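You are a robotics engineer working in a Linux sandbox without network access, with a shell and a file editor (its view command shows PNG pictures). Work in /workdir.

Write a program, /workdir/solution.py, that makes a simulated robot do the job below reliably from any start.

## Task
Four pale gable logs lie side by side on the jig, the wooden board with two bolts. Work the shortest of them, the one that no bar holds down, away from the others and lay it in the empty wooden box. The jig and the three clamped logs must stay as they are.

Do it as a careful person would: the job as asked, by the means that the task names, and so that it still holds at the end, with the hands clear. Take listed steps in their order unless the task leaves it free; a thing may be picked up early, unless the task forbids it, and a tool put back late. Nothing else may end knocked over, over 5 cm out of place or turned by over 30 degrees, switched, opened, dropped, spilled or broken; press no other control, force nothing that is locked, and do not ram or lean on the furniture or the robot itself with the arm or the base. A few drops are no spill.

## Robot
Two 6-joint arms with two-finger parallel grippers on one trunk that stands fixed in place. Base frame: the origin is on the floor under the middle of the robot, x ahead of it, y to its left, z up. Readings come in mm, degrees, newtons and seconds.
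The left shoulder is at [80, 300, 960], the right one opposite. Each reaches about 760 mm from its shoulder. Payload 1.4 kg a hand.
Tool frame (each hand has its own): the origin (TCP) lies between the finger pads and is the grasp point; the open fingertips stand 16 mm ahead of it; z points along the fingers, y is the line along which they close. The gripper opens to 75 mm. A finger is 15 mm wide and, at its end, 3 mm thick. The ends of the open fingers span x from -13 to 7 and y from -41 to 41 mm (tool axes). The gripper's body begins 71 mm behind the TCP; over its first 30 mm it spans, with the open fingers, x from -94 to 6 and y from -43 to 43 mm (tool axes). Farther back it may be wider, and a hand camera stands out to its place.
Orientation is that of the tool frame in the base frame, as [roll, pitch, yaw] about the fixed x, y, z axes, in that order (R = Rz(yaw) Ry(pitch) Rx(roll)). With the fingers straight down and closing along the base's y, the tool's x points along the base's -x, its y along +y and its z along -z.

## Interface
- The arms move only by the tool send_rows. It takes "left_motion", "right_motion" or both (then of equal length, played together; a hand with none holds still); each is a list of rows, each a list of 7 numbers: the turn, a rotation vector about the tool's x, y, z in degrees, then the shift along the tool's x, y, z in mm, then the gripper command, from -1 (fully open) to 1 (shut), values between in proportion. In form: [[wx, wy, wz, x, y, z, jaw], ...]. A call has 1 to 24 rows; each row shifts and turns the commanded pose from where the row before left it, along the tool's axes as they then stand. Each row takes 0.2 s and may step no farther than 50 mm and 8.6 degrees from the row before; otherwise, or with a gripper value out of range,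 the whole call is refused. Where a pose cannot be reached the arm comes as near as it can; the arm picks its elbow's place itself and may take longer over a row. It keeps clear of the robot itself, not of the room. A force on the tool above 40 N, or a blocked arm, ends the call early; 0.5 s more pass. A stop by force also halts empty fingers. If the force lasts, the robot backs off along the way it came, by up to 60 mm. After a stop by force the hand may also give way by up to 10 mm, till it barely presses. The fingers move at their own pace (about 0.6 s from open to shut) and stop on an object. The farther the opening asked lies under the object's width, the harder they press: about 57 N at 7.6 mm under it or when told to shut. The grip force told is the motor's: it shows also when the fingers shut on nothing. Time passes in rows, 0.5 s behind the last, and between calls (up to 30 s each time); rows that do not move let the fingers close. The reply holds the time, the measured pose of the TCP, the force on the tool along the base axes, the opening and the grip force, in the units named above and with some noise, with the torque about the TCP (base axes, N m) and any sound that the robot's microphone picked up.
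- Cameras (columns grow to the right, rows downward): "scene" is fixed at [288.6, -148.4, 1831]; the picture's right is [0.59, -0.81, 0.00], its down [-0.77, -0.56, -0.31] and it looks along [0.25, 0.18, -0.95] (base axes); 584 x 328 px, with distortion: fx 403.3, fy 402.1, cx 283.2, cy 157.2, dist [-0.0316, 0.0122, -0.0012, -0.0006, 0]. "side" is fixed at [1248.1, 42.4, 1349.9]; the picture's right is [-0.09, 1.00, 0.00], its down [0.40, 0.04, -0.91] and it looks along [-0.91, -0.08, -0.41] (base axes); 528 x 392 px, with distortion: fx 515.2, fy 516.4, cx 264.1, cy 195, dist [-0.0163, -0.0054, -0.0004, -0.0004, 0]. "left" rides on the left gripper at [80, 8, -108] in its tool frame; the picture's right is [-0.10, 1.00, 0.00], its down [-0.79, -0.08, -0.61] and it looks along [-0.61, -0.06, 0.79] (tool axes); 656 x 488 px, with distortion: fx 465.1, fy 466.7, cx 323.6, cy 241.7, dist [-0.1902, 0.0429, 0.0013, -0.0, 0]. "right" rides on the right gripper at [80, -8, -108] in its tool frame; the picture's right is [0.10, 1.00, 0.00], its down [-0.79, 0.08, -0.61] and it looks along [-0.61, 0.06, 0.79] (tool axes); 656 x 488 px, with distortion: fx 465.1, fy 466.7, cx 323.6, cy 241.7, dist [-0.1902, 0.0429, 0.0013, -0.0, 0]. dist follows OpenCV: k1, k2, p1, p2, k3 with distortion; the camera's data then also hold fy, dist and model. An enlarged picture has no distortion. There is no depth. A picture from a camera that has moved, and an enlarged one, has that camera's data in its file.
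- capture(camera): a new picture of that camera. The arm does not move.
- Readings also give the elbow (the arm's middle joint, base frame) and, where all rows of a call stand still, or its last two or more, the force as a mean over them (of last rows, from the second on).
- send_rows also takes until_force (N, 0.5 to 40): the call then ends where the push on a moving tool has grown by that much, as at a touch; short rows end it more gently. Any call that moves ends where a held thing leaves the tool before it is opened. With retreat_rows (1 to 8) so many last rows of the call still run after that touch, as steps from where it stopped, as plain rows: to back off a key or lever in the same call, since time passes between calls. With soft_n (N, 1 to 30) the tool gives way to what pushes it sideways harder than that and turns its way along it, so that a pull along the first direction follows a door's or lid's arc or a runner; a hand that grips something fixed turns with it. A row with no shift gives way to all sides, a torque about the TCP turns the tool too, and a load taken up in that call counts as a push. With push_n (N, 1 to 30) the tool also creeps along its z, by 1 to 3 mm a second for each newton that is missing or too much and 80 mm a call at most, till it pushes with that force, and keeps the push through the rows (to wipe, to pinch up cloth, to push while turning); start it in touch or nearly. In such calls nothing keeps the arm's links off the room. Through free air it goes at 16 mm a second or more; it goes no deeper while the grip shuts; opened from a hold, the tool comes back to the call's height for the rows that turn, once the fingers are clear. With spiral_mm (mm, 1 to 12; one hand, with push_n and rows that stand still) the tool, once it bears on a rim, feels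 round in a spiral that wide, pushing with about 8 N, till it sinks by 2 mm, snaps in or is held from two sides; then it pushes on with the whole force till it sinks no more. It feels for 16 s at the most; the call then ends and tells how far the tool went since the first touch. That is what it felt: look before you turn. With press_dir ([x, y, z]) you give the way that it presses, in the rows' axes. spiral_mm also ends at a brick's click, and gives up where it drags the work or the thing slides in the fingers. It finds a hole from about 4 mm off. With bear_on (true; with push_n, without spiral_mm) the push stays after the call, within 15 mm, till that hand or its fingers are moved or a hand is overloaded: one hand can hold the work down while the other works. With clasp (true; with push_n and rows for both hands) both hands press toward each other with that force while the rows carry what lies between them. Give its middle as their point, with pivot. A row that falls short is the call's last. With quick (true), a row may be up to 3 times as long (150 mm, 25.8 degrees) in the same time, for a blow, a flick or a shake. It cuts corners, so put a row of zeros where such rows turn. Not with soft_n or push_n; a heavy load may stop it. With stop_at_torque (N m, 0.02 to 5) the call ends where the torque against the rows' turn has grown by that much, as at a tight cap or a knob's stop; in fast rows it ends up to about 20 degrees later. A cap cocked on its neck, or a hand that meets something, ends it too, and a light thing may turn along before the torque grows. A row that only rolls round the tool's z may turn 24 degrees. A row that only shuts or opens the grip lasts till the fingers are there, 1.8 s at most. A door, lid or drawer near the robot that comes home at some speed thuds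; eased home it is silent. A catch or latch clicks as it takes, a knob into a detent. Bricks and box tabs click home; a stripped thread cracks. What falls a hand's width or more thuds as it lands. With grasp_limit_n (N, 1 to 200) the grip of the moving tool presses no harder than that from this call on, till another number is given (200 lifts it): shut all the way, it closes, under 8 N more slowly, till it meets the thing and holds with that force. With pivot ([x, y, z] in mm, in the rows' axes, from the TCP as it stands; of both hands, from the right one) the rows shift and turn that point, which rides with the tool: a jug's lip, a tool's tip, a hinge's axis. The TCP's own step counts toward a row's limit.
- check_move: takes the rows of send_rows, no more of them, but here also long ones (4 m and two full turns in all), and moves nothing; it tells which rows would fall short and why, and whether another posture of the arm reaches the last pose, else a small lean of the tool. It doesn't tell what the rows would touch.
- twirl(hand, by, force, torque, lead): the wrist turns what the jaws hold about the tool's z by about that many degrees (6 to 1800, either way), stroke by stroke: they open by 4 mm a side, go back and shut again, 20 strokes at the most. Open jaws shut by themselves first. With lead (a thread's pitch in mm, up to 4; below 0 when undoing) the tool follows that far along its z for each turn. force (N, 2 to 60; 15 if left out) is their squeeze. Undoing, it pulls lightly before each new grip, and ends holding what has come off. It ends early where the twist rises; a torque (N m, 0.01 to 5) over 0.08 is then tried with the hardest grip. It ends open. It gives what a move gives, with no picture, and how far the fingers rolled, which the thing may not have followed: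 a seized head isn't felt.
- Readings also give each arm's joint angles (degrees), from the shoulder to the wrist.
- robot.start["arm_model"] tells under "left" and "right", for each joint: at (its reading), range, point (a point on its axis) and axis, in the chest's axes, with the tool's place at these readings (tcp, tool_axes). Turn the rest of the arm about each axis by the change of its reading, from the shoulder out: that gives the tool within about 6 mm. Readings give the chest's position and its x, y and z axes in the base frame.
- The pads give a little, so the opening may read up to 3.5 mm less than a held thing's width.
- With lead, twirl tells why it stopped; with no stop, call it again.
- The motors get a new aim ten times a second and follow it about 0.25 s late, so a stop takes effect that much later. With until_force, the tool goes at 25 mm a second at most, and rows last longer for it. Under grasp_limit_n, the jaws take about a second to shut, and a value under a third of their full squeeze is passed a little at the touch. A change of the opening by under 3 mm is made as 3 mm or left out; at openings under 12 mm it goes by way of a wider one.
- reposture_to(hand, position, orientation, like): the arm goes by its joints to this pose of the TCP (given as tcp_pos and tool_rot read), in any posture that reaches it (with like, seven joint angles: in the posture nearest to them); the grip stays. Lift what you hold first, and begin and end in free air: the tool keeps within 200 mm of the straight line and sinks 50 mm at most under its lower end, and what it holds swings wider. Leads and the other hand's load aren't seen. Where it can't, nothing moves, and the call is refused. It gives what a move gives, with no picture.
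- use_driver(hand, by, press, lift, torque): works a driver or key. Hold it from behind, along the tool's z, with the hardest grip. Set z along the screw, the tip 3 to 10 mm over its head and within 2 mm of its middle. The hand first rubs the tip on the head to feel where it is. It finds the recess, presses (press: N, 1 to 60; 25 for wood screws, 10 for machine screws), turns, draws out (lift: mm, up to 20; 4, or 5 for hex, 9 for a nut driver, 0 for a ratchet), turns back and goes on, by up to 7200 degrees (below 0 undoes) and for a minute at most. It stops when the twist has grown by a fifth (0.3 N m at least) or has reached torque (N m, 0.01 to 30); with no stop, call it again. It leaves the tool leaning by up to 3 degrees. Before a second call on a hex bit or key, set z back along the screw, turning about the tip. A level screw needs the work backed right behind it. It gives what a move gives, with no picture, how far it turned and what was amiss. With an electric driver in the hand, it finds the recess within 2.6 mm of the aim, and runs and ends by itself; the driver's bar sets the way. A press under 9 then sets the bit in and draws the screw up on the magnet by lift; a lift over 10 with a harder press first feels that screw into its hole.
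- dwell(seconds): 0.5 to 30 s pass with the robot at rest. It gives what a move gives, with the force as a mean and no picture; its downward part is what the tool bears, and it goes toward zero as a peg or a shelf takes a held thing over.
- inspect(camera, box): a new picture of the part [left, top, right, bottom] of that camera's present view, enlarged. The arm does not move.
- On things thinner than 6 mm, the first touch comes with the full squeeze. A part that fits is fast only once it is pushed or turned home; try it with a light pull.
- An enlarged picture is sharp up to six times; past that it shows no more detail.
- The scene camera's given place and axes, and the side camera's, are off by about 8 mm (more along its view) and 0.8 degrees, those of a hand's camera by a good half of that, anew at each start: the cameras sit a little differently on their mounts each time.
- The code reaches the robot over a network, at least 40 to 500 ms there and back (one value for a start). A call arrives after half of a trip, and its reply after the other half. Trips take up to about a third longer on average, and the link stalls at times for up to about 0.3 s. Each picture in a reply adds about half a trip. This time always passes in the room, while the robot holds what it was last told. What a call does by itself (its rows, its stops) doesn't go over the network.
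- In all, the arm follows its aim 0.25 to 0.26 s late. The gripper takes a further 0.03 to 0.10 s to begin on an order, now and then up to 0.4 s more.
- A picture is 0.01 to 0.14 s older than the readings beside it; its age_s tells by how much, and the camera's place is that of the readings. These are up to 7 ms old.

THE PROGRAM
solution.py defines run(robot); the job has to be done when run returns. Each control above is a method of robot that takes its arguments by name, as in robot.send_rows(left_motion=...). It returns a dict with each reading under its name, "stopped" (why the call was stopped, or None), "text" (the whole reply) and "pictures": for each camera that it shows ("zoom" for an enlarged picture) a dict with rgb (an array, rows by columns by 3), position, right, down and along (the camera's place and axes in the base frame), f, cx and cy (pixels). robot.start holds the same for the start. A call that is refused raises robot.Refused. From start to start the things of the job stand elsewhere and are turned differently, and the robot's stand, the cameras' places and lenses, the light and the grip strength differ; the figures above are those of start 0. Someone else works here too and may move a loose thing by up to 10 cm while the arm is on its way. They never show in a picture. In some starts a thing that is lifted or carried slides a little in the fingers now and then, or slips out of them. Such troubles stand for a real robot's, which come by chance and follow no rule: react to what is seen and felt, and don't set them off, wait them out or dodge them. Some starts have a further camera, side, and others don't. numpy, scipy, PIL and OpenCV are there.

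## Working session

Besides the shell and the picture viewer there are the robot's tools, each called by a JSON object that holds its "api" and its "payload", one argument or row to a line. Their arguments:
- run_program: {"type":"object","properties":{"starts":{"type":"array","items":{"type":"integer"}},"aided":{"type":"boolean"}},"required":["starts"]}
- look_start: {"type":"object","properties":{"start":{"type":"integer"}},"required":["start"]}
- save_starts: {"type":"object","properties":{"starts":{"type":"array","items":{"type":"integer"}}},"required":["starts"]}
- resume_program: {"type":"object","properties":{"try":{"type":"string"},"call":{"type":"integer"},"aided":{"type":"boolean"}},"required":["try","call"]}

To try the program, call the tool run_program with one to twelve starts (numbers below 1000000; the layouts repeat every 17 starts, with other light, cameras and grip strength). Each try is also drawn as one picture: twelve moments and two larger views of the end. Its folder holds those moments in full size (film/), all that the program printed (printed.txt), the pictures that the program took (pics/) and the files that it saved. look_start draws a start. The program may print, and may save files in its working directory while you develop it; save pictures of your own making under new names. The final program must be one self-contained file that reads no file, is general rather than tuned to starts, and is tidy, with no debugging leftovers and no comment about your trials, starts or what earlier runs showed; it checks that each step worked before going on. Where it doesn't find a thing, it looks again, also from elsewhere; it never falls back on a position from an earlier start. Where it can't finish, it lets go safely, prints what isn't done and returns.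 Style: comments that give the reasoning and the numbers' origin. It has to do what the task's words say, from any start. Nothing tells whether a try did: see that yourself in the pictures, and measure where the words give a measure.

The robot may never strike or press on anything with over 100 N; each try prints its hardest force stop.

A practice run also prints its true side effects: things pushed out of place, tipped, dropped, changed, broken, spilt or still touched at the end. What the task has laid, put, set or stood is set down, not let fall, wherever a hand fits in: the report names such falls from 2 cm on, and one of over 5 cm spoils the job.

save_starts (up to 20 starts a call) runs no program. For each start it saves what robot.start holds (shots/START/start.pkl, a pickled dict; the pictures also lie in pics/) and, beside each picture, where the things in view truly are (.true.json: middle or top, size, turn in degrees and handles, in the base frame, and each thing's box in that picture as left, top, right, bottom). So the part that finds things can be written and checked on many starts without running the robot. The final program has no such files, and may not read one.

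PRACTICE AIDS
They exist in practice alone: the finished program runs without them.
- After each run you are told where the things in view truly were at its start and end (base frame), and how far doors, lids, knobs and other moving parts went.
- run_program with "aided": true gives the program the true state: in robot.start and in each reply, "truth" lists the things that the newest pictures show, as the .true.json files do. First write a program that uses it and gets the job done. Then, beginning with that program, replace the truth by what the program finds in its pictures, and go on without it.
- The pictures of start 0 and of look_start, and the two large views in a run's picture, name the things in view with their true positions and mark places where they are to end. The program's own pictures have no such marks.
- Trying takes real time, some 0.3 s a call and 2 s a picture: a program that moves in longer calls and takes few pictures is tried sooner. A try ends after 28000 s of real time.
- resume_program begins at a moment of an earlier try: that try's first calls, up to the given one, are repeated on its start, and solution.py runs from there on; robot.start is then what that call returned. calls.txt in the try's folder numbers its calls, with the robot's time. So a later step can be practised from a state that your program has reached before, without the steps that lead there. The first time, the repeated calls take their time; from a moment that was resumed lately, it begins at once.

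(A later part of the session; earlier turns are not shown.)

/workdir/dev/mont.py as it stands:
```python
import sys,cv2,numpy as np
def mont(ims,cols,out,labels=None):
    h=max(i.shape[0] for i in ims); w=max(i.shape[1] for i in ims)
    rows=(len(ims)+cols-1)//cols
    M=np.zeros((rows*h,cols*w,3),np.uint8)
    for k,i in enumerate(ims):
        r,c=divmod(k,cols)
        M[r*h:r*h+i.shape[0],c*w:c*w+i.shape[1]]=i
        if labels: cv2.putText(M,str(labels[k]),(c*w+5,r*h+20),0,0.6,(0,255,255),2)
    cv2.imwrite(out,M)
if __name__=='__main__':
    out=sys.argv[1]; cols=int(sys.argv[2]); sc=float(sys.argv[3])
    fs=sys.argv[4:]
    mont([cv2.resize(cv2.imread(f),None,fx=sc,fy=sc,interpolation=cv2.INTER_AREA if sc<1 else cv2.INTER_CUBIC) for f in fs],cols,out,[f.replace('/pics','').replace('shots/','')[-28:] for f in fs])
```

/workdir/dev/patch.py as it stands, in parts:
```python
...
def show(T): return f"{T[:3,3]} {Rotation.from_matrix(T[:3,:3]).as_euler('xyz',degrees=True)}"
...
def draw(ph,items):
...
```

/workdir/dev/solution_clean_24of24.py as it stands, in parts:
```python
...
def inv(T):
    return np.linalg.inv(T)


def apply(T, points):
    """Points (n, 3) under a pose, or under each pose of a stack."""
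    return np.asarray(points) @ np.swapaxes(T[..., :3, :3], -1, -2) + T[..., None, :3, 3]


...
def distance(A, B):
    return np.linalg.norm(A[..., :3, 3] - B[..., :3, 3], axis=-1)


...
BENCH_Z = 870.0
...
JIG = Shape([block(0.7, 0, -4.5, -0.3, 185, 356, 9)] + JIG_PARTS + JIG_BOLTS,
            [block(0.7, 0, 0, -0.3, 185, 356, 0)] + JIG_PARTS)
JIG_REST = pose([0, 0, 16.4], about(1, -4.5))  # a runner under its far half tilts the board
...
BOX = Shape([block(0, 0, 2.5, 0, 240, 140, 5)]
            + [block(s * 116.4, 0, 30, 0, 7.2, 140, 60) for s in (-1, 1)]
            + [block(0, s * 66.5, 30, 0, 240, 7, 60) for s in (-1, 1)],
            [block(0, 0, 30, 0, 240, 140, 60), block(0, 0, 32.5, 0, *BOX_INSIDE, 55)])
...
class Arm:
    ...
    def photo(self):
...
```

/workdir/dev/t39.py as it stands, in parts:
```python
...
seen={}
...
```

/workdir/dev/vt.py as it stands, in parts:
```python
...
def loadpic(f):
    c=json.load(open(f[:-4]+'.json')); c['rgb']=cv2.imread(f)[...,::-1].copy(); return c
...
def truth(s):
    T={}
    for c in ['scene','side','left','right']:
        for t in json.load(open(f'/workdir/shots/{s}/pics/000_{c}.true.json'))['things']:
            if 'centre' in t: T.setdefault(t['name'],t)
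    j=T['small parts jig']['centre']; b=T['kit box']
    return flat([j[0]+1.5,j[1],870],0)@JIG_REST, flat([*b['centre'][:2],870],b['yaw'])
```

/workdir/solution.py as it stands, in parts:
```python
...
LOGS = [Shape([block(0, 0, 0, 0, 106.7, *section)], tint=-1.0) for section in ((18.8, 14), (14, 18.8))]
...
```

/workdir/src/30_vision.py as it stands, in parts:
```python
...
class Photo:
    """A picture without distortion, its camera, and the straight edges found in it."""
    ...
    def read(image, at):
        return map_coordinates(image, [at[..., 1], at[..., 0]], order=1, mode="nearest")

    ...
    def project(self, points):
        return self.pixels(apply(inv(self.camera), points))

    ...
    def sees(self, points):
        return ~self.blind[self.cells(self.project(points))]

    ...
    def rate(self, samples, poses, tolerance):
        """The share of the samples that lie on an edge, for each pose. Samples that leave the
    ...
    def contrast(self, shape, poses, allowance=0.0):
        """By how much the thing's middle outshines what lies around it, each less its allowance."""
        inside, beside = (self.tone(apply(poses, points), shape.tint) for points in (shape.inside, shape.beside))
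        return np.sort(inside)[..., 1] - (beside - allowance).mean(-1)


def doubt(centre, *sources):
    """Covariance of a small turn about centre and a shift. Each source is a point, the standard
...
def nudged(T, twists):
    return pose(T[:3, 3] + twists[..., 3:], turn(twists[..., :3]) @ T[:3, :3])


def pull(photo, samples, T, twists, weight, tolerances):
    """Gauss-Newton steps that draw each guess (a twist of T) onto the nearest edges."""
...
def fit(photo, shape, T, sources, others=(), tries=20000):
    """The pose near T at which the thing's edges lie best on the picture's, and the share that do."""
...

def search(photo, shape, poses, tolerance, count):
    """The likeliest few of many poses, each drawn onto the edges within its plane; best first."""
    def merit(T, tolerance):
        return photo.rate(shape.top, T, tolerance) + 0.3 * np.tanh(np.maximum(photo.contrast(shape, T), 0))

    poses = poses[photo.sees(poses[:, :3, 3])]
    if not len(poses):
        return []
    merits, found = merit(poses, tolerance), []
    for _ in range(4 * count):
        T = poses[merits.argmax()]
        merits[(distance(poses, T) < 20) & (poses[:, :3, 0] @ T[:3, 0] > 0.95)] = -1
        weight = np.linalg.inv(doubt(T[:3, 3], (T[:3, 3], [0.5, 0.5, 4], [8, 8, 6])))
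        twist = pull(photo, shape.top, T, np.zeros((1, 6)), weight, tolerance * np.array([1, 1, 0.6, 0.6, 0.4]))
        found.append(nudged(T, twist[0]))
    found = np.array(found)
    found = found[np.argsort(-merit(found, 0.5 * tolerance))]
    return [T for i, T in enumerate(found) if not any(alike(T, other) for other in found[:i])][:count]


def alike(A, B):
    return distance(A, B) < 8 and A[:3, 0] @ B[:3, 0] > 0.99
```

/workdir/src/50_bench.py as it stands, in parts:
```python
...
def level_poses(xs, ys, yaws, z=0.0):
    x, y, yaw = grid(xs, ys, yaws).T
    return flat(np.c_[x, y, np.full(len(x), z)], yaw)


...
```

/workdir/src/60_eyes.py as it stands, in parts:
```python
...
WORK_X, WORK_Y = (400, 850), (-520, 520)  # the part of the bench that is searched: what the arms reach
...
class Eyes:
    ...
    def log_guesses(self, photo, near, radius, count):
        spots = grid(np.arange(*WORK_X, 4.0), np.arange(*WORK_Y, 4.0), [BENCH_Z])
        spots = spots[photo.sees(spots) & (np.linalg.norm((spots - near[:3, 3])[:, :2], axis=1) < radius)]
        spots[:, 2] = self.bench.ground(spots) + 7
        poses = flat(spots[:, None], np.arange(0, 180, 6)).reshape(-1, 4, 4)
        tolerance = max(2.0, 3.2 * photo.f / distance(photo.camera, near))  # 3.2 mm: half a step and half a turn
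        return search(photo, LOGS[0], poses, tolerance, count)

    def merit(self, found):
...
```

```bash
cd /workdir; cat src/70_job.py; cat dev/t39.py dev/t40.py; cat dev/patch.py dev/exp8.py dev/exp9.py dev/exp6.py
```

```text
# --------------------------------------------------------------------------- the job
class Job:
    def __init__(self, robot):
        self.arms = [Arm(robot, "left"), Arm(robot, "right")]
        self.bench = Bench()
        self.eyes = Eyes(robot, self.arms, self.bench)
        self.carrier = None  # the arm that has gripped the log
        self.grip = None     # its tool's pose in the axes of the log, once that lies flat
        self.load = None     # the log's underside in its tool's axes
        self.origin = None   # its tool's pose just above where it took the log
        self.place = None    # where the log is to be laid
        self.detour = 3.0    # the margin that handing the log on must gain
        self.laid = False    # whether the log was last let go on purpose, lying down

    def other(self, arm):
        return self.arms[arm is self.arms[0]]

    def holding(self):
        """Whether the log is still between the fingers; they read up to 3.5 mm less than its width."""
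        return self.carrier is not None and 9 < self.carrier.width < 23

    def rise(self, arm, mm):
        arm.move(shifted(arm.tool, mm * UP), step=8)

    def clear_hands(self):
        """Takes the empty hands out of the fixed cameras' way, and opens them."""
        self.carrier = None
        for arm in self.arms:
            if distance(arm.tool, PARKS[arm.side]) > 30:
                if arm.tool[2, 3] < BENCH_Z + 40:
                    self.rise(arm, 40)
                travel(self.bench, arm, PARKS[arm.side])
            if arm.width < FULL_OPENING - 3:
                arm.open_to(FULL_OPENING)
            if arm.true_mount is None:
                arm.calibrate()

    def sight(self, arm, photo, things, spread, least=0.35):
        """Corrects where the hand is by things in its picture, if so many of their edges fit.
        The spread is how far the hand may be off, in degrees and mm. Returns the share, or 0."""
        others = [thing for thing in self.bench.things() if all(thing[0] is not shape for shape, _ in things)]
        T = things[0][1]
        seen, share = fit(photo, Group(things, T), T, [(arm.tool[:3, 3], *spread)], others)
        if share < least:
            return 0.0
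        correction = T @ inv(seen)
        arm.tool, photo.camera = correction @ arm.tool, correction @ photo.camera
        return share

    def take_bearings(self, arm, photo, log, spread):
        """Sights the jig and the box, and returns the log's distance from the nearer one in view.
        A corner of one thing alone leaves the distance in doubt, so both are fitted together.
        False fits reach 0.3, or 0.4 in a wide search. True ones mostly pass 0.5, but fall to 0.38
        in deep shadow; so a weak fit counts only if a wide search finds no good one."""
        in_view = [(gap, (shape, T), len(photo.samples(shape, T, self.bench.things(but=shape))[0]))
                   for gap, shape, T in self.bench.things_near(log)]
        in_view = [seen for seen in in_view if seen[2] > 40]
        if sum(count for _, _, count in in_view) < 120:
            return np.inf
        for doubted, least in ((spread, 0.45), ((4, 18), 0.5), (spread, 0.32)):
            if self.sight(arm, photo, [thing for _, thing, _ in in_view], doubted, least):
                return in_view[0][0]
        raise Setback("the jig or the box is not where it was seen")

    def sight_log(self, arm, spread):
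        """Takes a picture and corrects by it where the hand is, and where the log."""
        bench, photo = self.bench, arm.photo()
        gap = self.take_bearings(arm, photo, bench.log, spread)
        if gap < np.inf and len(photo.samples(bench.log_shape, bench.log, bench.things())[0]) < 30:
            return  # a wall of the box hides the log from here
        if gap < 40:  # a thing that near places the hand well, so what is left is the log's error
            # Either end may lie on an edge that it seemed to miss, or the other way round.
            ends = [(end, [2, 2, 0], 0) for end in apply(bench.log, grid([-50, 50], [0], [0]))]
            seen, share = fit(photo, bench.log_shape, bench.log,
                              [(bench.log[:3, 3], [0.5, 0.5, 1.5], [2.5, 2.5, 0.7]), *ends], bench.things(), 3000)
            bench.log = seen if share > 0.35 else bench.log
        else:  # a far one tells the hand's axes well, but not its place
            share = self.sight(arm, photo, [(bench.log_shape, bench.log)], (0.7, 7) if gap < np.inf else spread)
        if share < 0.35:
            raise Setback("the log is not where it was seen")

    def approach(self, arm, aim):
        """Brings the hand to a pose given in the log's axes. The readings are off by some degrees
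        and millimetres that change with the posture, so it looks three times on the way in;
        this also tells if someone has moved the log. Returns the error found at the first look.
        At the last, the tips are still 11 mm above the log, more than the joints' slack."""
        bench, errors = self.bench, []
        travel(bench, arm, backed(bench.log @ aim, 90))
        for back, spread in ((90, (3, 13)), (52, (1.5, 5)), (28, (1, 3))):
            arm.settle(backed(bench.log @ aim, back), 2 + back / 10, 3 + back / 10)
            self.sight_log(arm, spread)
            errors.append(arm.error)
        arm.settle(backed(bench.log @ aim, 26), 3, 6)
        arm.move(backed(bench.log @ aim, 6), step=5)
        if arm.settle(bench.log @ aim, 3, 2.5, step=4)[2] > 7:
            raise Setback("the fingers did not get down to the log")
        return errors[0]

    def push(self):
        """Draws the log out of the row along its length, with the shut fingertips hooked behind
        its far end. That takes no friction, and too little force to shift the jig. As it
        passes the board's slanting edge, the log veers away from its neighbours."""
        bench = self.bench
        arm, bench.log, start, stroke = bench.plan_push(self.arms)
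        arm.open_to(0)
        arm.error = self.approach(arm, start)  # the stroke ends in about the posture of the first look
        way = -bench.log[:3, 0]
        arm.move(shifted(bench.log @ start, stroke * way), step=4)
        self.eyes.expected = shifted(bench.log, 0.7 * stroke * way)
        self.rise(arm, 35)

    def plan_pick(self):
        """The margin, arm, log's pose, grip (its number) and destination of the best plan,
        or None if the fingers have no room."""
        bench, best, plan = self.bench, -np.inf, None
        for arm in self.arms:
            picks = bench.picks(arm, bench.log[None])[0]
            if picks.max() > 3:
                places, ratings = bench.destinations(arm, self.other(arm), bench.grips(), self.detour)
                margins = soft_min(picks, ratings)
                merits = np.where(picks > 3, margins - GRIP_COSTS, -np.inf)
                end, i = np.unravel_index(merits.argmax(), merits.shape)
                if merits.max() > best:
                    best, plan = merits.max(), (margins[end, i], arm, bench.log @ ENDS[end], i, places[i])
        return plan

    def pick(self, arm, log, number, place):
        bench = self.bench
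        bench.log, aim = log, inv(log) @ bench.grips(log)[number]
        arm.open_to(OPENING)
        self.approach(arm, aim)
        self.carrier, self.grip, self.place, self.laid = arm, bench.grips()[number], place, False
        # If it swings in an off-centre grip, its end hangs lower by about as much as it is off.
        sag = abs(GRIPS_AT[number // len(LEANS)])
        self.load = apply(inv(aim), bench.log_points(-bench.log_shape.size[2] / 2 - sag))
        self.origin = shifted(arm.tool, 30 * UP)
        arm.open_to(0)
        if not self.holding():
            raise Setback("the fingers missed the log")
        self.eyes.tried.clear()
        arm.move(self.origin, step=8)

    def plan_anew(self):
        """Backs off with the log, looks where the box is now, and chooses a place for this grip."""
        arm = self.carrier
        self.rise(arm, 20)
        travel(self.bench, arm, self.origin, self.load)
        self.eyes.find_box()
        places, ratings = self.bench.destinations(arm, self.other(arm), self.grip[None], self.detour)
        self.place = places[0]

    def deliver(self):
        """Carries the log to its place, looks again from above it, and sets it down."""
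        bench, arm = self.bench, self.carrier
        place, self.place = self.place, None  # if this fails, the place is chosen anew
        into_box = BOX.gap(bench.box, place[None, :3, 3])[0] < 12
        looks = ((76, (3, 12)), (40, (1.5, 4))) if into_box else ((38, (2, 8)),)
        self.eyes.expected = place
        travel(bench, arm, shifted(place @ self.grip, looks[0][0] * UP), self.load)
        for height, spread in looks:
            arm.settle(shifted(place @ self.grip, height * UP), 4, 4 + height / 15, step=7)
            if not self.holding():
                raise Setback("the log slipped out of the fingers")
            photo = arm.photo()
            if not into_box:
                self.take_bearings(arm, photo, place, spread)
            elif not self.box_is_there(arm, photo, spread):
                raise Setback("the box is not where it was seen")
            arm.settle(shifted(place @ self.grip, height * UP), 4, 4 + height / 15, step=7)
        self.set_down(place @ self.grip)
        self.detour += 0 if into_box else 2  # so that the hands don't pass it to and fro

    def box_is_there(self, arm, photo, spread):
        """Sights the box. Moved along a wall, it would still fit fairly well at its old place,
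        so this also makes sure that it fits no better within 10 cm of it."""
        box, others = self.bench.box, self.bench.things(but=BOX)
        share = self.sight(arm, photo, [(BOX, box)], spread)
        seen, better = fit(photo, BOX, box, [(arm.tool[:3, 3], *spread), (box[:3, 3], [0, 0, 8], [45, 45, 0])], others)
        return share > 0 and (better < share + 0.05 or distance(seen, box) < 15)

    def set_down(self, target):
        """Lowers the log at 15 mm a second until something bears it, and only then lets go. The
        arm is soft (about 6 mm a newton), so it shows the touch by staying above its aim.
        A grip of 5 N carries the log easily, yet lets it turn flat if it touches with one end."""
        arm = self.carrier
        arm.open_to(0, force=5)
        for depth in (9, 18, 27):
            arm.move(shifted(target, -depth * UP), step=3)
            if arm.tool[2, 3] > target[2, 3] - depth + 5:
                break
        if arm.tool[2, 3] > target[2, 3] + 18:
            arm.open_to(0)
            raise Setback("something is in the way of the log")
        self.carrier, self.laid = None, True
        arm.open_to(OPENING)
        self.rise(arm, 40)

    def step(self):
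        """Does what is due as things stand; true once the log is seen in the box with the hands away."""
        if self.holding():
            if self.place is None:
                self.plan_anew()
            self.deliver()
            return False
        self.clear_hands()
        clearly = self.eyes.survey()
        in_box = self.bench.log_in_box()
        if in_box and self.laid:
            return True
        plan = self.plan_pick()
        fell_in = in_box and clearly and self.grip is not None
        if fell_in and (plan is None or plan[0] < 5):  # taking it up again would risk more
            return True
        if plan:
            self.pick(*plan[1:])
        else:
            self.push()
        return False

    def give_up(self):
        """Lays a log that is still held back where it was taken from, and clears the hands."""
        if self.holding():
            self.rise(self.carrier, 20)
            travel(self.bench, self.carrier, self.origin, self.load)
            self.set_down(shifted(self.origin, -30 * UP))
        self.clear_hands()


def run(robot):
    """Six steps do the job when nothing goes wrong; the rest is for setbacks."""
    job, setbacks = Job(robot), []
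    for _ in range(24):
        try:
            if job.step():
                print("The shortest log lies in the box.")
                return
        except (Setback, robot.Refused) as setback:
            print("Setback:", setback)
            setbacks.append(str(setback))
            if setbacks.count(setbacks[-1]) > 4:
                break
    for _ in range(3):
        try:
            job.give_up()
            break
        except (Setback, robot.Refused) as setback:
            print("Setback:", setback)
    print("Not done: the shortest log was not seen lying in the box.")
import os; os.environ['OMP_NUM_THREADS']='1'; os.environ['OPENBLAS_NUM_THREADS']='1'
exec(open('/workdir/dev/vt.py').read())
cv2.setNumThreads(1)
from multiprocessing import Pool
from collections import Counter
seen={}
for d in sorted(glob.glob('/workdir/runs/0[123][0-9]_start*')):
    if int(os.path.basename(d)[:3])<17: continue
    fs=sorted(glob.glob(d+'/pics/*scene.png'))
    if len(fs)>1: seen[int(d.split('start')[1])]=fs[1]
new=Photo.contrast
def old(self,shape,poses,allowance=0.0):
    i,b=(self.tone(apply(poses,p),shape.tint) for p in (shape.inside,shape.beside)); return np.sort(i)[...,1]-(b-allowance).mean(-1)
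def one(it):
    s,f=it; ph=Photo(loadpic(f)); jig,box=truth(s%17); out=[s]
    for shape,rest,T in ((JIG,JIG_REST,jig),(BOX,np.eye(4),box)):
        poses=level_poses(np.arange(*WORK_X,11),np.arange(*WORK_Y,11),np.arange(0,360,6),BENCH_Z)@rest
        for fn in (old,new):
            Photo.contrast=fn
            r=[i for i,G in enumerate(search(ph,shape,poses,4,6)) if np.linalg.norm((G-T)[:2,3])<50 and (abs(G[:3,0]@T[:3,0]) if shape is BOX else G[:3,0]@T[:3,0])>.99]
            out.append(r[0] if r else 9)
    return out
if __name__=='__main__':
    with Pool(2) as p: res=np.array(p.map(one,list(seen.items())))
    for k,n in enumerate(('jig mean','jig median','box mean','box median')): print(n,sorted(Counter(res[:,k+1].tolist()).items()))
    print(res[(res[:,1:]>0).any(1)])
exec(open('/workdir/dev/t39.py').read().split("new=Photo")[0])
ims=[]
for s in (33,9,1011,1017):
    f=seen[s]; ph=Photo(loadpic(f)); jig,box=truth(s%17)
    poses=level_poses(np.arange(*WORK_X,11),np.arange(*WORK_Y,11),np.arange(0,360,6),BENCH_Z)@JIG_REST
    poses=poses[ph.sees(poses[:,:3,3])]
    r=ph.rate(JIG.top,poses,4); c=0.3*np.tanh(np.maximum(ph.contrast(JIG,poses),0)); m=r+c
    ok=(distance(poses,jig)<45)&(poses[:,:3,0]@jig[:3,0]>.99)
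    i=np.nonzero(ok)[0][m[ok].argmax()]
    mm=m.copy(); n=0
    while True:
        k=mm.argmax(); T=poses[k]
        if ok[k]: break
        mm[(distance(poses,T)<20)&(poses[:,:3,0]@T[:3,0]>.95)]=-1; n+=1
    print(s,f,'true',r[i].round(2),c[i].round(2),'best',r[m.argmax()].round(2),c[m.argmax()].round(2),'coarse rank',n)
    ims.append(draw(ph,[(JIG,poses[m.argmax()])],1.5))
mont(ims,2,'/workdir/dev/m.png')


# ======== development logging ========
import time as _time
np.set_printoptions(precision=1, suppress=True, linewidth=200)
_N = [0]; _R = [None]
def L(*a):
    with open("log.txt", "a") as f: print(*a, file=f)
def show(T): return f"{T[:3,3]} {Rotation.from_matrix(T[:3,:3]).as_euler('xyz',degrees=True)}"
def _name(shape):
    if isinstance(shape,Group): return 'h'+''.join(_name(t[0]) for t in shape.things)
    return {id(JIG):'JIG',id(BOX):'BOX',id(LOGS[0]):'LOG',id(LOGS[1]):'LOGe'}.get(id(shape),'FING')
def draw(ph,items):
    im=np.ascontiguousarray(ph.rgb[...,::-1]).copy()
    for sh,T,oth in items:
        s=ph.samples(sh,T,oth,400)
        if not len(s[0]): continue
        _,_,miss,_,_=ph.match(s,T[None])
        for (x,y),m in zip(ph.project(apply(T,s[0])),np.linalg.norm(miss[0],axis=1)):
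            cv2.circle(im,(int(x*16),int(y*16)),16,(0,200,0) if m<2 else (0,0,255),-1,cv2.LINE_AA,4)
    return im
_fit = fit
def fit(photo, shape, T, sources, others=(), tries=20000):
    F, share = _fit(photo, shape, T, sources, others, tries)
    if tries > 800:
        _N[0] += 1
        L(f"  fit#{_N[0]} {_name(shape)} {share:.2f} d", (F-T)[:3,3], np.degrees(rotvec_of(F[:3,:3]@T[:3,:3].T)))
        im=draw(photo,[(shape,F,others)]); cv2.putText(im,f"#{_N[0]} {_name(shape)} {share:.2f}",(5,im.shape[0]-8),0,.7,(0,255,255),2)
        cv2.imwrite(f"f{_N[0]:03d}.jpg", im)
    return F, share
def _wrap(cls, name, after=None):
    old = getattr(cls, name)
    def new(self, *a, **k):
        if not after: L(f"{name} t={_time.process_time():.0f}")
        try: r = old(self, *a, **k)
        except Setback as e:
            L("!!", name, e); raise
        if after: after(self, r, *a, **k)
        return r
    setattr(cls, name, new)
def _moved(self, r, *t, **k):
    L(f"    {self.side[0]} move to", t[-1][:3,3], "err", (self.tool-t[-1])[:3,3], np.degrees(rotvec_of(self.tool[:3,:3]@t[-1][:3,:3].T)), "q", self.joints, "lead", self.aim_joints-self.joints, "w", self.width, k.get("press",""))
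def _sent(self, r, w, **k): L(f"    {self.side[0]} open_to", w, k, self.tool[:3,3], "w", self.width)
def _login(self, r, photo, *a):
    r = max(r, key=lambda f: (self.merit(f), f[0]))
    _N[0] += 1
    L(f"  log_in#{_N[0]} {a[0]} r={a[2]} score {r[0]:.2f}", _name(r[1]), show(r[2]) if r[1] else None)
    if r[1]:
        im=draw(photo,[(r[1],r[2],self.bench.things())]); cv2.putText(im,f"#{_N[0]} log_in {r[0]:.2f}",(5,im.shape[0]-8),0,.7,(0,255,255),2); cv2.imwrite(f"f{_N[0]:03d}.jpg", im)
_wrap(Arm,'move',_moved); _wrap(Arm,'open_to',_sent); _wrap(Eyes,'log_in',_login)
_wrap(Eyes,'survey',lambda s,r: L("SURVEY jig",show(s.bench.jig),"box",show(s.bench.box),"log",show(s.bench.log),"in jig",show(inv(s.bench.jig)@s.bench.log),"front",show(s.bench.front)))
_wrap(Job,'sight',lambda s,r,arm,*a,**k: L("  sight",round(float(r),2),"error",show(arm.error)))
_wrap(Job,'plan_pick',lambda s,r: L("PLAN",r and (round(float(r[0]),1),r[1].side,round(float(yaw_of(r[2]))),int(GRIPS_AT[r[3]//6]),int(LEANS[r[3]%6]),show(r[4]))))
_wrap(Bench,'plan_push',lambda s,r,*a: L("PUSH",r[0].side,show(r[1]),show(r[2])))
_wrap(Bench,'destinations',lambda s,r,arm,*a: L("  dest",arm.side,r[1].max().round(1)))
for _m in ('push','pick','deliver','set_down','clear_hands','plan_anew','give_up'): _wrap(Job,_m)

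_wrap(Arm,'renew_aim',lambda s,r: L("  renew_aim lead", s.aim_joints-s.joints))
_run = run
class _Spy:
    def __init__(self, robot): self._r = robot; self._last = {}
    def __getattr__(self, name):
        f = getattr(self._r, name)
        if name not in ("capture", "inspect", "send_rows"): return f
        def call(**k):
            r = f(**k)
            if name != "send_rows":
                for t in r.get("truth") or []:
                    if t["name"] in ("shortest gable log", "kit box") and "centre" in t:
                        v = (t["centre"], t.get("yaw"), t.get("tilt"), t.get("foot_top_z"))
                        if v != self._last.get(t["name"]): L("TRUE", f"t={r.get('time_s')}", t["name"], *v)
                        self._last[t["name"]] = v
            elif r["stopped"]: L("TEXT", r["stopped"][:60])
            return r
        return call
def run(robot): _run(_Spy(robot))


def run(robot):
    robot.start["pictures"].pop("side", None)
    _run(_Spy(robot))


_log_in = Eyes.log_in
def _blind(self, photo, name, near, radius):
    return [] if name and _B[0] else _log_in(self, photo, name, near, radius)
Eyes.log_in = _blind
_B = [True]
def run(robot):
    robot.start["pictures"].pop("side", None)
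    _run(_Spy(robot))

_F = {"drops": 0, "box": 0, "rng": None, "just": False}
_travel = travel
def travel(bench, arm, goal, load=()):
    if len(load) and _F["drops"] < NDROPS and _F["rng"].random() < 0.75:
        _F["drops"] += 1
        move = arm.move
        def part(A, B, G):
            way = between(A, B, 5, 2); k = int(_F["rng"].uniform(0.1, 1.0) * len(way))
            move(A, way[k])
        arm.move = part
        try: _travel(bench, arm, goal, load)
        finally: del arm.move
        L("TEXT FAKE DROP at", show(arm.tool))
        arm.open_to(26); arm.open_to(0)
        raise Setback("fake slip %d" % _F["drops"])
    _travel(bench, arm, goal, load)
_deliver = Job.deliver
def _fake_deliver(self):
    b = self.bench
    if _F["box"] < NBOX and _F["drops"] >= NDROPS and BOX.gap(b.box, self.place[None, :3, 3])[0] < 12:
        _F["box"] += 1; g = _F["rng"]; a = g.uniform(0.5 * np.pi, 1.5 * np.pi)
        new = flat(b.box[:3, 3] + g.uniform(25, 100) * np.array([np.cos(a), np.sin(a), 0]), yaw_of(b.box) + g.uniform(-6, 6))
        L("TEXT FAKE BOX", show(b.box), "->", show(new))
        self.place = new @ inv(b.box) @ self.place; b.box = new
    _deliver(self)
Job.deliver = _fake_deliver
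def run(robot):
    _F["rng"] = np.random.default_rng(int(robot.start["pictures"]["scene"]["rgb"].sum()) % 100000)
    _run(_Spy(robot))
NDROPS, NBOX = 3, 1
```

```bash
cd /workdir; cat dev/vt.py; nproc; cat > dev/t41.py <<'EOF'
exec(open('/workdir/dev/t39.py').read().split("new=Photo")[0])
import time
def search2(photo, shape, poses, tolerance, count, many, bonus):
    def merit(T, tolerance):
        return photo.rate(shape.top, T, tolerance) + bonus * np.tanh(np.maximum(photo.contrast(shape, T), 0))
    poses = poses[photo.sees(poses[:, :3, 3])]
    merits, found = merit(poses, tolerance), []
    for _ in range(many):
        T = poses[merits.argmax()]
        merits[(distance(poses, T) < 20) & (poses[:, :3, 0] @ T[:3, 0] > 0.95)] = -1
        weight = np.linalg.inv(doubt(T[:3, 3], (T[:3, 3], [0.5, 0.5, 4], [8, 8, 6])))
        twist = pull(photo, shape.top, T, np.zeros((1, 6)), weight, tolerance * np.array([1, 1, 0.6, 0.6, 0.4]))
        found.append(nudged(T, twist[0]))
    out=[]
    for n in (24,72):
        f = np.array(found[:n])
        f = f[np.argsort(-merit(f, 0.5 * tolerance))]
        out.append([T for i, T in enumerate(f) if not any(alike(T, other) for other in f[:i])][:count])
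    return out
def one(it):
    s,f=it; ph=Photo(loadpic(f)); jig,box=truth(s%17); out=[s]
    for shape,rest,T in ((JIG,JIG_REST,jig),(BOX,np.eye(4),box)):
        poses=level_poses(np.arange(*WORK_X,11),np.arange(*WORK_Y,11),np.arange(0,360,6),BENCH_Z)@rest
        for bonus in (0.3,0.15):
            for gs in search2(ph,shape,poses,4,6,72,bonus):
                r=[i for i,G in enumerate(gs) if np.linalg.norm((G-T)[:2,3])<50 and (abs(G[:3,0]@T[:3,0]) if shape is BOX else G[:3,0]@T[:3,0])>.99]
                out.append(r[0] if r else 9)
    return out
if __name__=='__main__':
    with Pool(2) as p: res=np.array(p.map(one,list(seen.items())))
    for k,n in enumerate([f'{a} {b} {c}' for a in ('jig','box') for b in (.3,.15) for c in (24,72)]): print(n,sorted(Counter(res[:,k+1].tolist()).items()))
    print(res[(res[:,1:]>0).any(1)])
EOF
time timeout 570 python dev/t41.py
```

```text
import sys,glob,pickle,json,time,os
sys.path.insert(0,'/workdir/dev')
from mont import mont
for f in sorted(glob.glob('/workdir/src/[1-8]*.py')): exec(compile(open(f).read(),f,'exec'))
np.set_printoptions(precision=1,suppress=True,linewidth=200)
def loadpic(f):
    c=json.load(open(f[:-4]+'.json')); c['rgb']=cv2.imread(f)[...,::-1].copy(); return c
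def draw(ph,items,scale=1,edges=False):
    im=cv2.resize(np.ascontiguousarray(ph.rgb[...,::-1]),None,fx=scale,fy=scale,interpolation=cv2.INTER_CUBIC)
    if edges:
        for (x,y),t in zip(ph.edge_at,ph.edge_trust): im[int(np.clip((y+.5)*scale,0,im.shape[0]-1)),int(np.clip((x+.5)*scale,0,im.shape[1]-1))]=(255,int(255*t),0)
    for sh,T in items:
        s=ph.samples(sh,T,[i for i in items if i[0] is not sh],400)
        if not len(s[0]): continue
        _,_,miss,_,_=ph.match(s,T[None])
        for (x,y),m in zip(ph.project(apply(T,s[0])),np.linalg.norm(miss[0],axis=1)):
            cv2.circle(im,(int(((x+.5)*scale-.5)*16),int(((y+.5)*scale-.5)*16)),16,(0,200,0) if m<1.5 else (0,0,255),-1,cv2.LINE_AA,4)
    return im
def show(T): return f"{T[:3,3]} rpy {Rotation.from_matrix(T[:3,:3]).as_euler('xyz',degrees=True)}"
def rtool(rep,side): return pose(rep[side+'_tcp_pos'],Rotation.from_euler('xyz',rep[side+'_tool_rot'],degrees=True).as_matrix())
def calib(s,side):
    d=pickle.load(open(f'/workdir/shots/{s}/start.pkl','rb')); ph=Photo(d['pictures'][side]); M=inv(rtool(d,side))@ph.camera; ph.camera=M
    F,sc=fit(ph,OpenFingers(75),np.eye(4),[(M[:3,3],.45,5.)],tries=4000)
    return M,inv(F)@M
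def handphoto(f,cal,w):
    ph=Photo(loadpic(f)); tool=ph.camera@inv(cal[0]); ph.camera=tool@cal[1]; mask_fingers(ph,tool,w); return ph,tool
def truth(s):
    T={}
    for c in ['scene','side','left','right']:
        for t in json.load(open(f'/workdir/shots/{s}/pics/000_{c}.true.json'))['things']:
            if 'centre' in t: T.setdefault(t['name'],t)
    j=T['small parts jig']['centre']; b=T['kit box']
    return flat([j[0]+1.5,j[1],870],0)@JIG_REST, flat([*b['centre'][:2],870],b['yaw'])
2
jig 0.3 24 [(0, 82), (9, 1)]
jig 0.3 72 [(0, 82), (9, 1)]
jig 0.15 24 [(0, 82), (9, 1)]
jig 0.15 72 [(0, 82), (9, 1)]
box 0.3 24 [(0, 83)]
box 0.3 72 [(0, 83)]
box 0.15 24 [(0, 83)]
box 0.15 72 [(0, 83)]
[[33  9  9  9  9  0  0  0  0]]
real	5m19.450s
user	9m37.174s
sys	0m15.802s
```

```bash
cd /workdir; cat > dev/t42.py <<'EOF'
exec(open('/workdir/dev/t39.py').read().split("new=Photo")[0])
s=33
f=seen[s]; print(f); ph=Photo(loadpic(f)); jig,box=truth(s%17)
poses=level_poses(np.arange(*WORK_X,11),np.arange(*WORK_Y,11),np.arange(0,360,6),BENCH_Z)@JIG_REST
gs=search(ph,JIG,poses,4,6)
for G in gs: print(show(G), ph.rate(JIG.top,G[None],2), ph.contrast(JIG,G[None]))
print('true',show(jig))
F,sh=fit(ph,JIG,jig,[(jig[:3,3],[.8,.8,2],15)],[],8000)
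print(show(F),sh, ph.rate(JIG.top,F[None],2), ph.contrast(JIG,F[None]))
mont([draw(ph,[(JIG,F)],2.5,True),draw(ph,[(JIG,gs[0])],2.5)],1,'/workdir/dev/m.png')
EOF
python dev/t42.py
```

```text
/workdir/runs/020_start33/pics/008_scene.png
[630.5 194.5 886.4] rpy [  -0.    -4.5 -174.8] [0.3] [0.5]
[554.8 272.1 886.4] rpy [ -0.   -4.5 144.1] [0.2] [0.6]
[486.9 315.6 886.5] rpy [  -0.    -4.5 -161.8] [0.3] [0.4]
[412.8 304.8 886.3] rpy [  0.   -4.5 138.4] [0.2] [0.8]
[422.2 360.4 886.4] rpy [   0.    -4.5 -167.8] [0.2] [0.6]
[641.8 205.8 886.4] rpy [   0.    -4.5 -144.1] [0.2] [0.6]
true [618.5 230.  886.4] rpy [ 0.  -4.5  0. ]
[636.3 234.5 888.2] rpy [-0.  -4.5  0.3] 0.42195466 [0.4] [0.3]
```

View /workdir/dev/m.png

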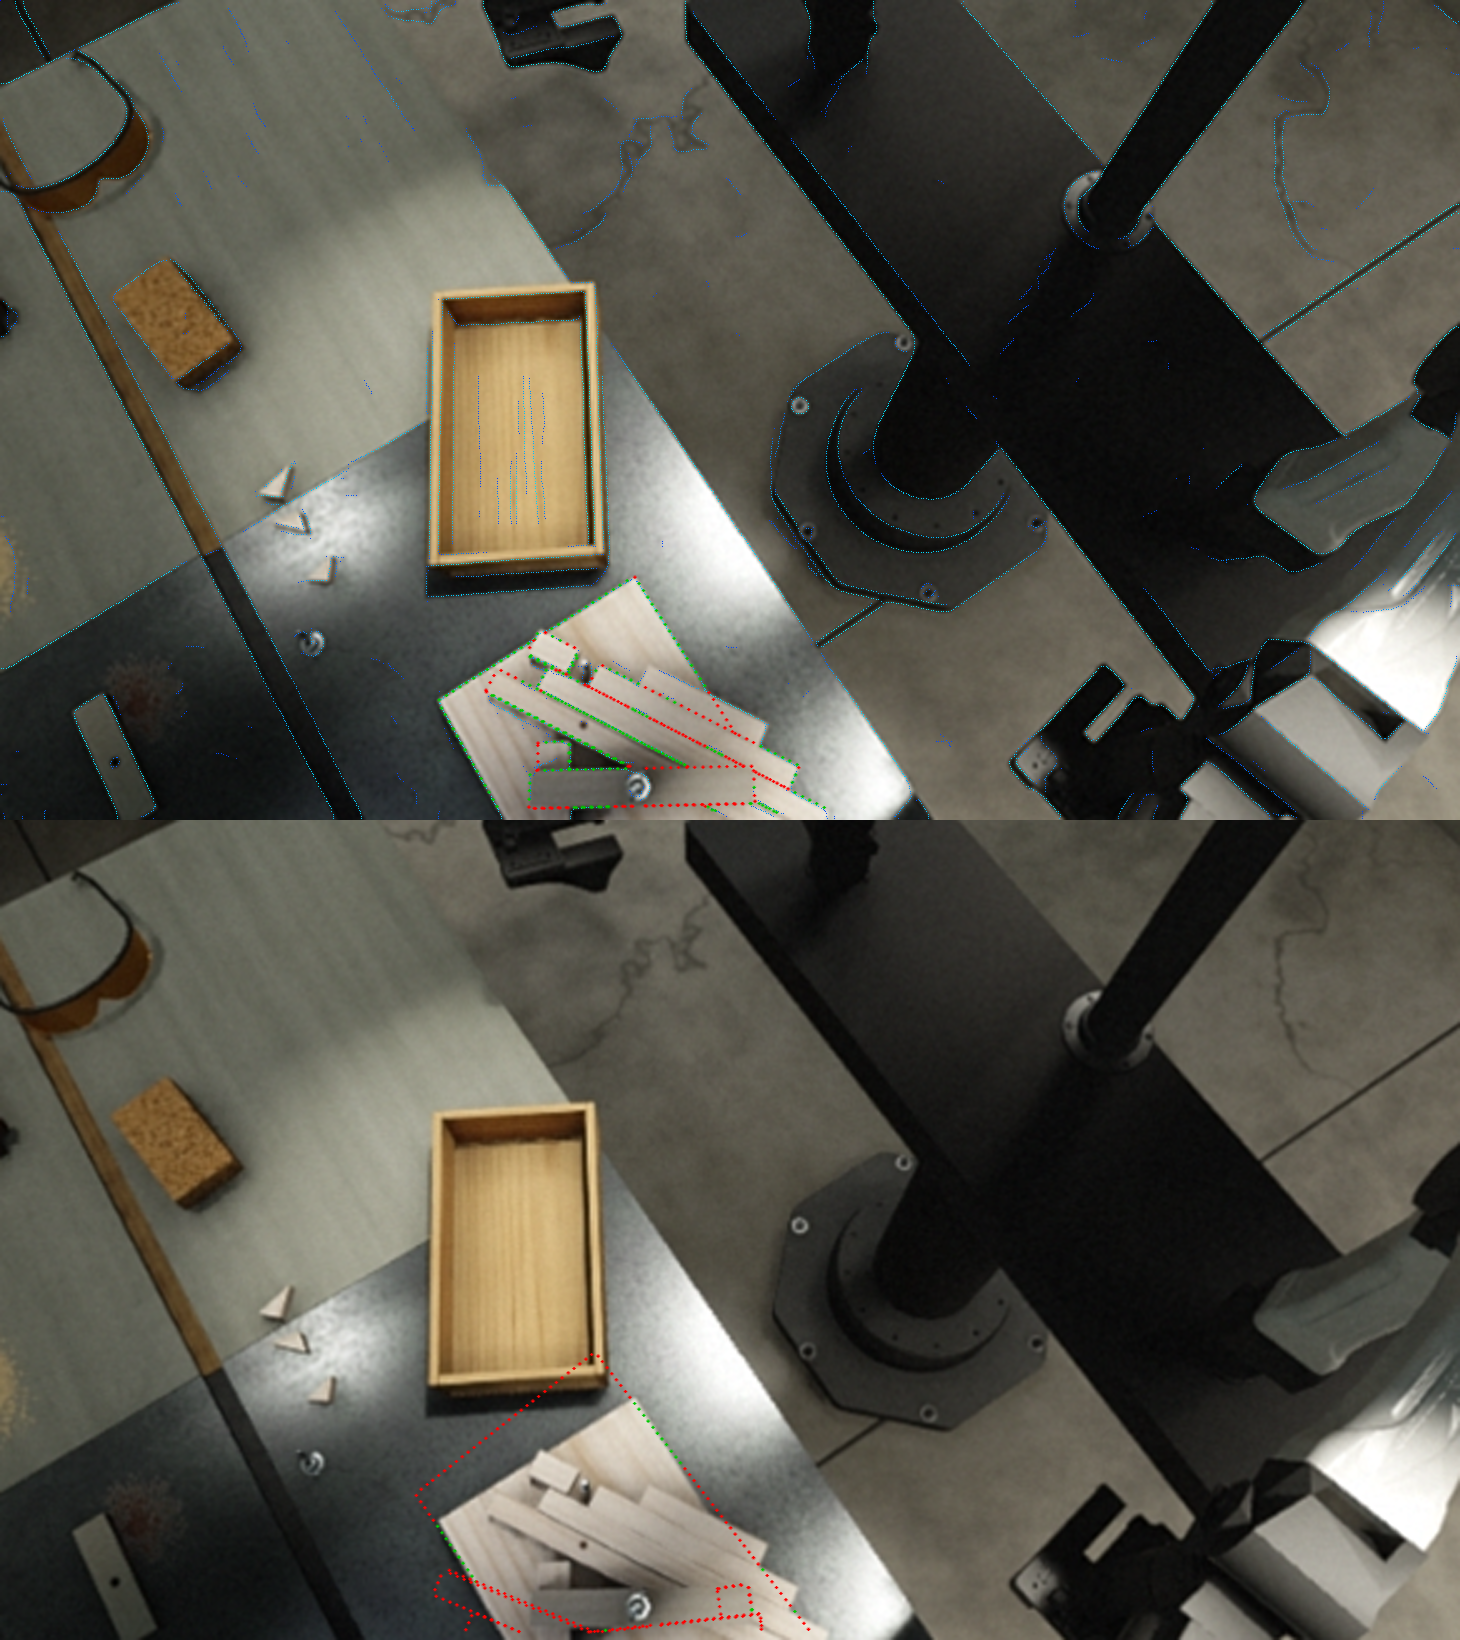

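```bash
cd /workdir; cat > dev/t42.py <<'EOF'
exec(open('/workdir/dev/t39.py').read().split("new=Photo")[0])
s=33
f=seen[s]; ph=Photo(loadpic(f)); jig,box=truth(s%17)
F,sh=fit(ph,JIG,jig,[(jig[:3,3],[.8,.8,2],15)],[],8000)
print(ph.project(F[None,:3,3]),ph.size,ph.sees(F[None,:3,3]))
EOF
python dev/t42.py
python - <<'EOF'
import re
p='/workdir/src/30_vision.py'; s=open(p).read()
s=s.replace("""    poses = poses[photo.sees(poses[:, :3, 3])]
""","""    poses = poses[photo.sees(apply(poses, shape.inside[[0, 1, -2, -1]])).sum(1) > 1]  # at least half in view
""")
open(p,'w').write(s)
EOF
sed -i 's/for fn in (old,new):/for fn in (new,):/; s/(.jig mean.,.jig median.,.box mean.,.box median.)/("jig","box")/' dev/t39.py; time timeout 570 python dev/t39.py
```

```text
[[262.2 331.9]] [584 328] [False]
jig [(0, 82), (9, 1)]
box [(0, 83)]
[[9 9 0]]
real	2m53.704s
user	5m1.756s
sys	0m12.296s
```

```bash
cd /workdir; python - <<'EOF'
s=open('dev/t41.py').read()
s=s.replace("poses = poses[photo.sees(poses[:, :3, 3])]","poses = poses[photo.sees(apply(poses, shape.inside[[0, 1, -2, -1]])).sum(1) > 1]")
s=s.replace("for shape,rest,T in ((JIG,JIG_REST,jig),(BOX,np.eye(4),box)):","for shape,rest,T in ((JIG,JIG_REST,jig),):").replace("for a in ('jig','box')","for a in ('jig',)")
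open('dev/t41.py','w').write(s)
EOF
time timeout 570 python dev/t41.py
```

```text
jig 0.3 24 [(0, 82), (9, 1)]
jig 0.3 72 [(0, 82), (9, 1)]
jig 0.15 24 [(0, 83)]
jig 0.15 72 [(0, 83)]
[[9 9 9 0 0]]
real	3m47.714s
user	6m40.233s
sys	0m17.433s
```

```bash
cd /workdir; python - <<'EOF'
p='/workdir/src/30_vision.py'; s=open(p).read()
s=s.replace('''def search(photo, shape, poses, tolerance, count):
    """The likeliest few of many poses, each drawn onto the edges within its plane; best first."""
    def merit(T, tolerance):
        return photo.rate(shape.top, T, tolerance) + 0.3 * np.tanh(np.maximum(photo.contrast(shape, T), 0))
''','''def search(photo, shape, poses, tolerance, count, bonus=0.15):
    """The likeliest few of many poses, each drawn onto the edges within its plane; best first.
    Standing out from the surroundings earns up to the bonus; it is small, since glare does so too."""
    def merit(T, tolerance):
        return photo.rate(shape.top, T, tolerance) + bonus * np.tanh(np.maximum(photo.contrast(shape, T), 0))
''')
open(p,'w').write(s)
p='/workdir/src/60_eyes.py'; s=open(p).read()
s=s.replace("""        return search(photo, LOGS[0], poses, tolerance, count)
""","""        return search(photo, LOGS[0], poses, tolerance, count, bonus=0.3)  # four edges alone tell little
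""")
open(p,'w').write(s)
EOF
time timeout 570 python dev/t39.py; dev/build.sh dev; cat dev/exp9.py >> solution.py
```

```text
jig [(0, 83)]
box [(0, 83)]
[]
1375 solution.py
real	2m58.958s
user	5m17.609s
sys	0m13.418s
```

{"api": "run_program", "payload": {
  "starts": [126,133],
  "aided": true
}}

```text
start 126: the program ran to its end; ended at 487 s after 216 calls; force stops 0; side effects: none; picture: runs/037_start126/film.png
truly, at the start (base frame, mm): shortest gable log middle [586.0, 221.0, 887.0], turned -60.0 degrees; kit box top [628.0, -59.0, 875.0], turned -1.0 degrees; short gable log middle [602.0, 231.0, 888.0], turned -60.0 degrees; long gable log middle [619.0, 241.0, 890.0], turned -60.0 degrees; longest gable log middle [636.0, 251.0, 891.0], turned -60.0 degrees; long hold-down bar middle [659.0, 247.0, 906.0], turned -33.0 degrees; left wing nut middle [661.0, 245.0, 921.0], turned -90.0 degrees; small parts jig middle [667.0, 280.0, 905.0], turned -90.0 degrees; heel block middle [665.0, 121.0, 893.0], turned -60.0 degrees; heel block middle [717.0, 211.0, 897.0], turned -120.0 degrees; kit box middle [628.0, -59.0, 900.0], turned -1.0 degrees; sanding block middle [800.0, -320.0, 885.0], turned -82.0 degrees; eraser middle [785.0, 440.0, 876.0], turned -102.0 degrees; pine offcut middle [791.0, -140.0, 877.0], turned -133.0 degrees; pine offcut middle [800.0, -95.0, 877.0], turned -9.0 degrees
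truly, at the end (base frame, mm): shortest gable log middle [609.0, -50.0, 882.0], turned 9.0 degrees; kit box top [628.0, -59.0, 875.0], turned -1.0 degrees; short gable log middle [603.0, 231.0, 888.0], turned -60.0 degrees; long gable log middle [619.0, 241.0, 890.0], turned -60.0 degrees; longest gable log middle [636.0, 251.0, 891.0], turned -60.0 degrees; long hold-down bar middle [659.0, 247.0, 906.0], turned -33.0 degrees; left wing nut middle [661.0, 245.0, 921.0], turned -90.0 degrees; small parts jig middle [667.0, 280.0, 905.0], turned -90.0 degrees; kit box middle [628.0, -59.0, 900.0], turned -1.0 degrees
Setback: the log is not where it was seen
The shortest log lies in the box.

start 133: the program ran to its end; ended at 374 s after 150 calls; force stops 0; side effects: none; picture: runs/037_start133/film.png
truly, at the start (base frame, mm): shortest gable log middle [586.0, 171.0, 887.0], turned -60.0 degrees; kit box top [675.0, -161.0, 875.0], turned 98.0 degrees; short gable log middle [602.0, 181.0, 888.0], turned -60.0 degrees; long gable log middle [619.0, 191.0, 890.0], turned -60.0 degrees; longest gable log middle [636.0, 201.0, 891.0], turned -60.0 degrees; small parts jig middle [667.0, 230.0, 905.0], turned -90.0 degrees; long hold-down bar middle [659.0, 197.0, 906.0], turned -33.0 degrees; left wing nut middle [661.0, 195.0, 921.0], turned -90.0 degrees; kit box middle [675.0, -161.0, 900.0], turned 98.0 degrees; heel block middle [717.0, 161.0, 897.0], turned -120.0 degrees; heel block middle [665.0, 71.0, 893.0], turned -60.0 degrees; eraser middle [785.0, 390.0, 876.0], turned -102.0 degrees; sanding block middle [800.0, -370.0, 885.0], turned -82.0 degrees; pine offcut middle [791.0, -190.0, 877.0], turned -133.0 degrees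; pine offcut middle [800.0, -145.0, 877.0], turned -9.0 degrees; pine offcut middle [794.0, -100.0, 877.0], turned -125.0 degrees
truly, at the end (base frame, mm): shortest gable log middle [586.0, 171.0, 887.0], turned -60.0 degrees; kit box top [675.0, -161.0, 875.0], turned 98.0 degrees; short gable log middle [602.0, 181.0, 888.0], turned -60.0 degrees; long gable log middle [619.0, 191.0, 890.0], turned -60.0 degrees; longest gable log middle [636.0, 201.0, 891.0], turned -60.0 degrees; long hold-down bar middle [659.0, 197.0, 906.0], turned -33.0 degrees; left wing nut middle [661.0, 195.0, 921.0], turned -90.0 degrees; small parts jig middle [667.0, 230.0, 905.0], turned -90.0 degrees; kit box middle [675.0, -161.0, 900.0], turned 98.0 degrees
Setback: the log was not found
Setback: the log was not found
Setback: the log was not found
Setback: the log was not found
Setback: the log was not found
Not done: the shortest log was not seen lying in the box.
```

```bash
cd /workdir; grep -v "move to" runs/037_start133/log.txt | head -40; ls runs/037_start133 | head -50
```

```text
clear_hands t=1
TRUE t=None shortest gable log [586.0, 171.0, 887.0] -60.0 5 [877.0, 897.0]
TRUE t=None kit box [675.0, -161.0, 900.0] 98.0 0 [870.0, 930.0]
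  fit#1 FING 0.79 d [ 0.8 -1.8 -1.6] [ 0.1 -0.   0.1]
  fit#2 FING 0.89 d [-1.3 -0.8  3.7] [-0.5  0.   0.1]
  fit#3 JIG 0.61 d [-1.  -1.   1.8] [-0.  -0.1 -0.1]
  fit#4 JIG 0.38 d [  4.3 -19.2 -35.7] [ 0.1 -0.2  0.1]
  fit#5 JIG 0.30 d [-7.2 -4.  -3.2] [ 0.   0.  -4.2]
  fit#6 JIG 0.62 d [14.5 -0.8  2.3] [-0.   0.  -5.8]
  fit#7 JIG 0.45 d [-4.9 32.  22. ] [-0.6  0.1  0.2]
  fit#8 JIG 0.60 d [ 5.2 23.6  5.7] [-0.3 -0.   0. ]
  fit#9 BOX 0.75 d [-4.8 -1.4 -3.8] [ 0.1 -0.3  0.3]
  fit#10 JIG 0.46 d [ 5.  -7.8 12.7] [-0.1 -3.  -2. ]
  fit#11 BOX 0.56 d [ -3.8 -13.5   7.6] [-0.1 -1.8 -1.5]
  log_in#12 None r=400 score 0.49 LOG [657.1 120.5 906.4] [ -4.5   2.  121.1]
  fit#13 JIG 0.47 d [ 4.6 -5.8 12.6] [ 0.3 -3.  -1.9]
  fit#14 BOX 0.62 d [-3.6 -8.9  8.4] [ 0.  -2.  -1.6]
  log_in#15 None r=400 score 0.52 LOG [656.1 122.9 906.3] [ -4.5   2.5 120.8]
  fit#16 JIG 0.52 d [-19.    4.3 -16.3] [-0.5  2.6  1.1]
  log_in#17 None r=400 score 0.31 LOGe [643.   21.5 879.4] [0.  0.  0.5]
  fit#18 JIG 0.55 d [  5.3 -14.   14.6] [-0.7 -2.7 -1.5]
  log_in#19 None r=400 score 0.29 LOG [590.1 168.9 887.1] [  4.5  -2.5 -59.1]
!! survey the log was not found
clear_hands t=29
  fit#20 JIG 0.61 d [0.4 0.1 2.4] [-0.1 -0.1 -0.2]
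  fit#21 BOX 0.75 d [-0.1 -0.  -4. ] [ 0.1 -0.3  0. ]
  fit#22 JIG 0.47 d [ 4.7 -7.7 12.7] [-0.  -3.  -1.8]
  fit#23 BOX 0.56 d [ -3.3 -13.6   7.4] [-0.  -2.  -1.6]
  log_in#24 None r=400 score 0.50 LOG [658.  119.7 906.6] [ -4.5   2.5 121.1]
  fit#25 JIG 0.46 d [ 4.2 -6.4 12.5] [ 0.3 -3.  -1.7]
  fit#26 BOX 0.60 d [-3.3 -9.3  8.3] [-0.1 -1.7 -1.5]
  log_in#27 None r=400 score 0.52 LOG [656.5 121.8 906.4] [ -4.5   2.  120.9]
  fit#28 JIG 0.53 d [-19.7   4.7 -16.3] [-0.5  2.6  1.3]
  log_in#29 None r=400 score 0.31 LOGe [643.   21.6 879.4] [0.  0.  0.3]
  fit#30 JIG 0.55 d [  4.6 -14.1  14.7] [-0.8 -2.7 -1.4]
  log_in#31 None r=400 score 0.14 LOG [591.4 168.5 887.2] [  4.5  -2.5 -58.9]
!! survey the log was not found
clear_hands t=46
  fit#32 JIG 0.62 d [0.1 0.1 2.1] [-0.  -0.1  0. ]
  fit#33 BOX 0.75 d [-0. -0. -4.] [ 0.1 -0.3 -0. ]
calls.txt
f001.jpg
f002.jpg
f003.jpg
f004.jpg
f005.jpg
f006.jpg
f007.jpg
f008.jpg
f009.jpg
f010.jpg
f011.jpg
f012.jpg
f013.jpg
f014.jpg
f015.jpg
f016.jpg
f017.jpg
f018.jpg
f019.jpg
f020.jpg
f021.jpg
f022.jpg
f023.jpg
f024.jpg
f025.jpg
f026.jpg
f027.jpg
f028.jpg
f029.jpg
f030.jpg
f031.jpg
f032.jpg
f033.jpg
f034.jpg
f035.jpg
f036.jpg
f037.jpg
f038.jpg
f039.jpg
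f040.jpg
f041.jpg
f042.jpg
f043.jpg
f044.jpg
f045.jpg
f046.jpg
f047.jpg
f048.jpg
f049.jpg
```

```bash
cd /workdir; python - <<'EOF'
import cv2,sys
sys.path.insert(0,'dev')
from mont import mont
ims=[cv2.imread(f'runs/037_start133/f{i:03d}.jpg') for i in (12,15,17,19)]
mont(ims,2,'dev/m.png')
EOF
```

```text
(no output)
```

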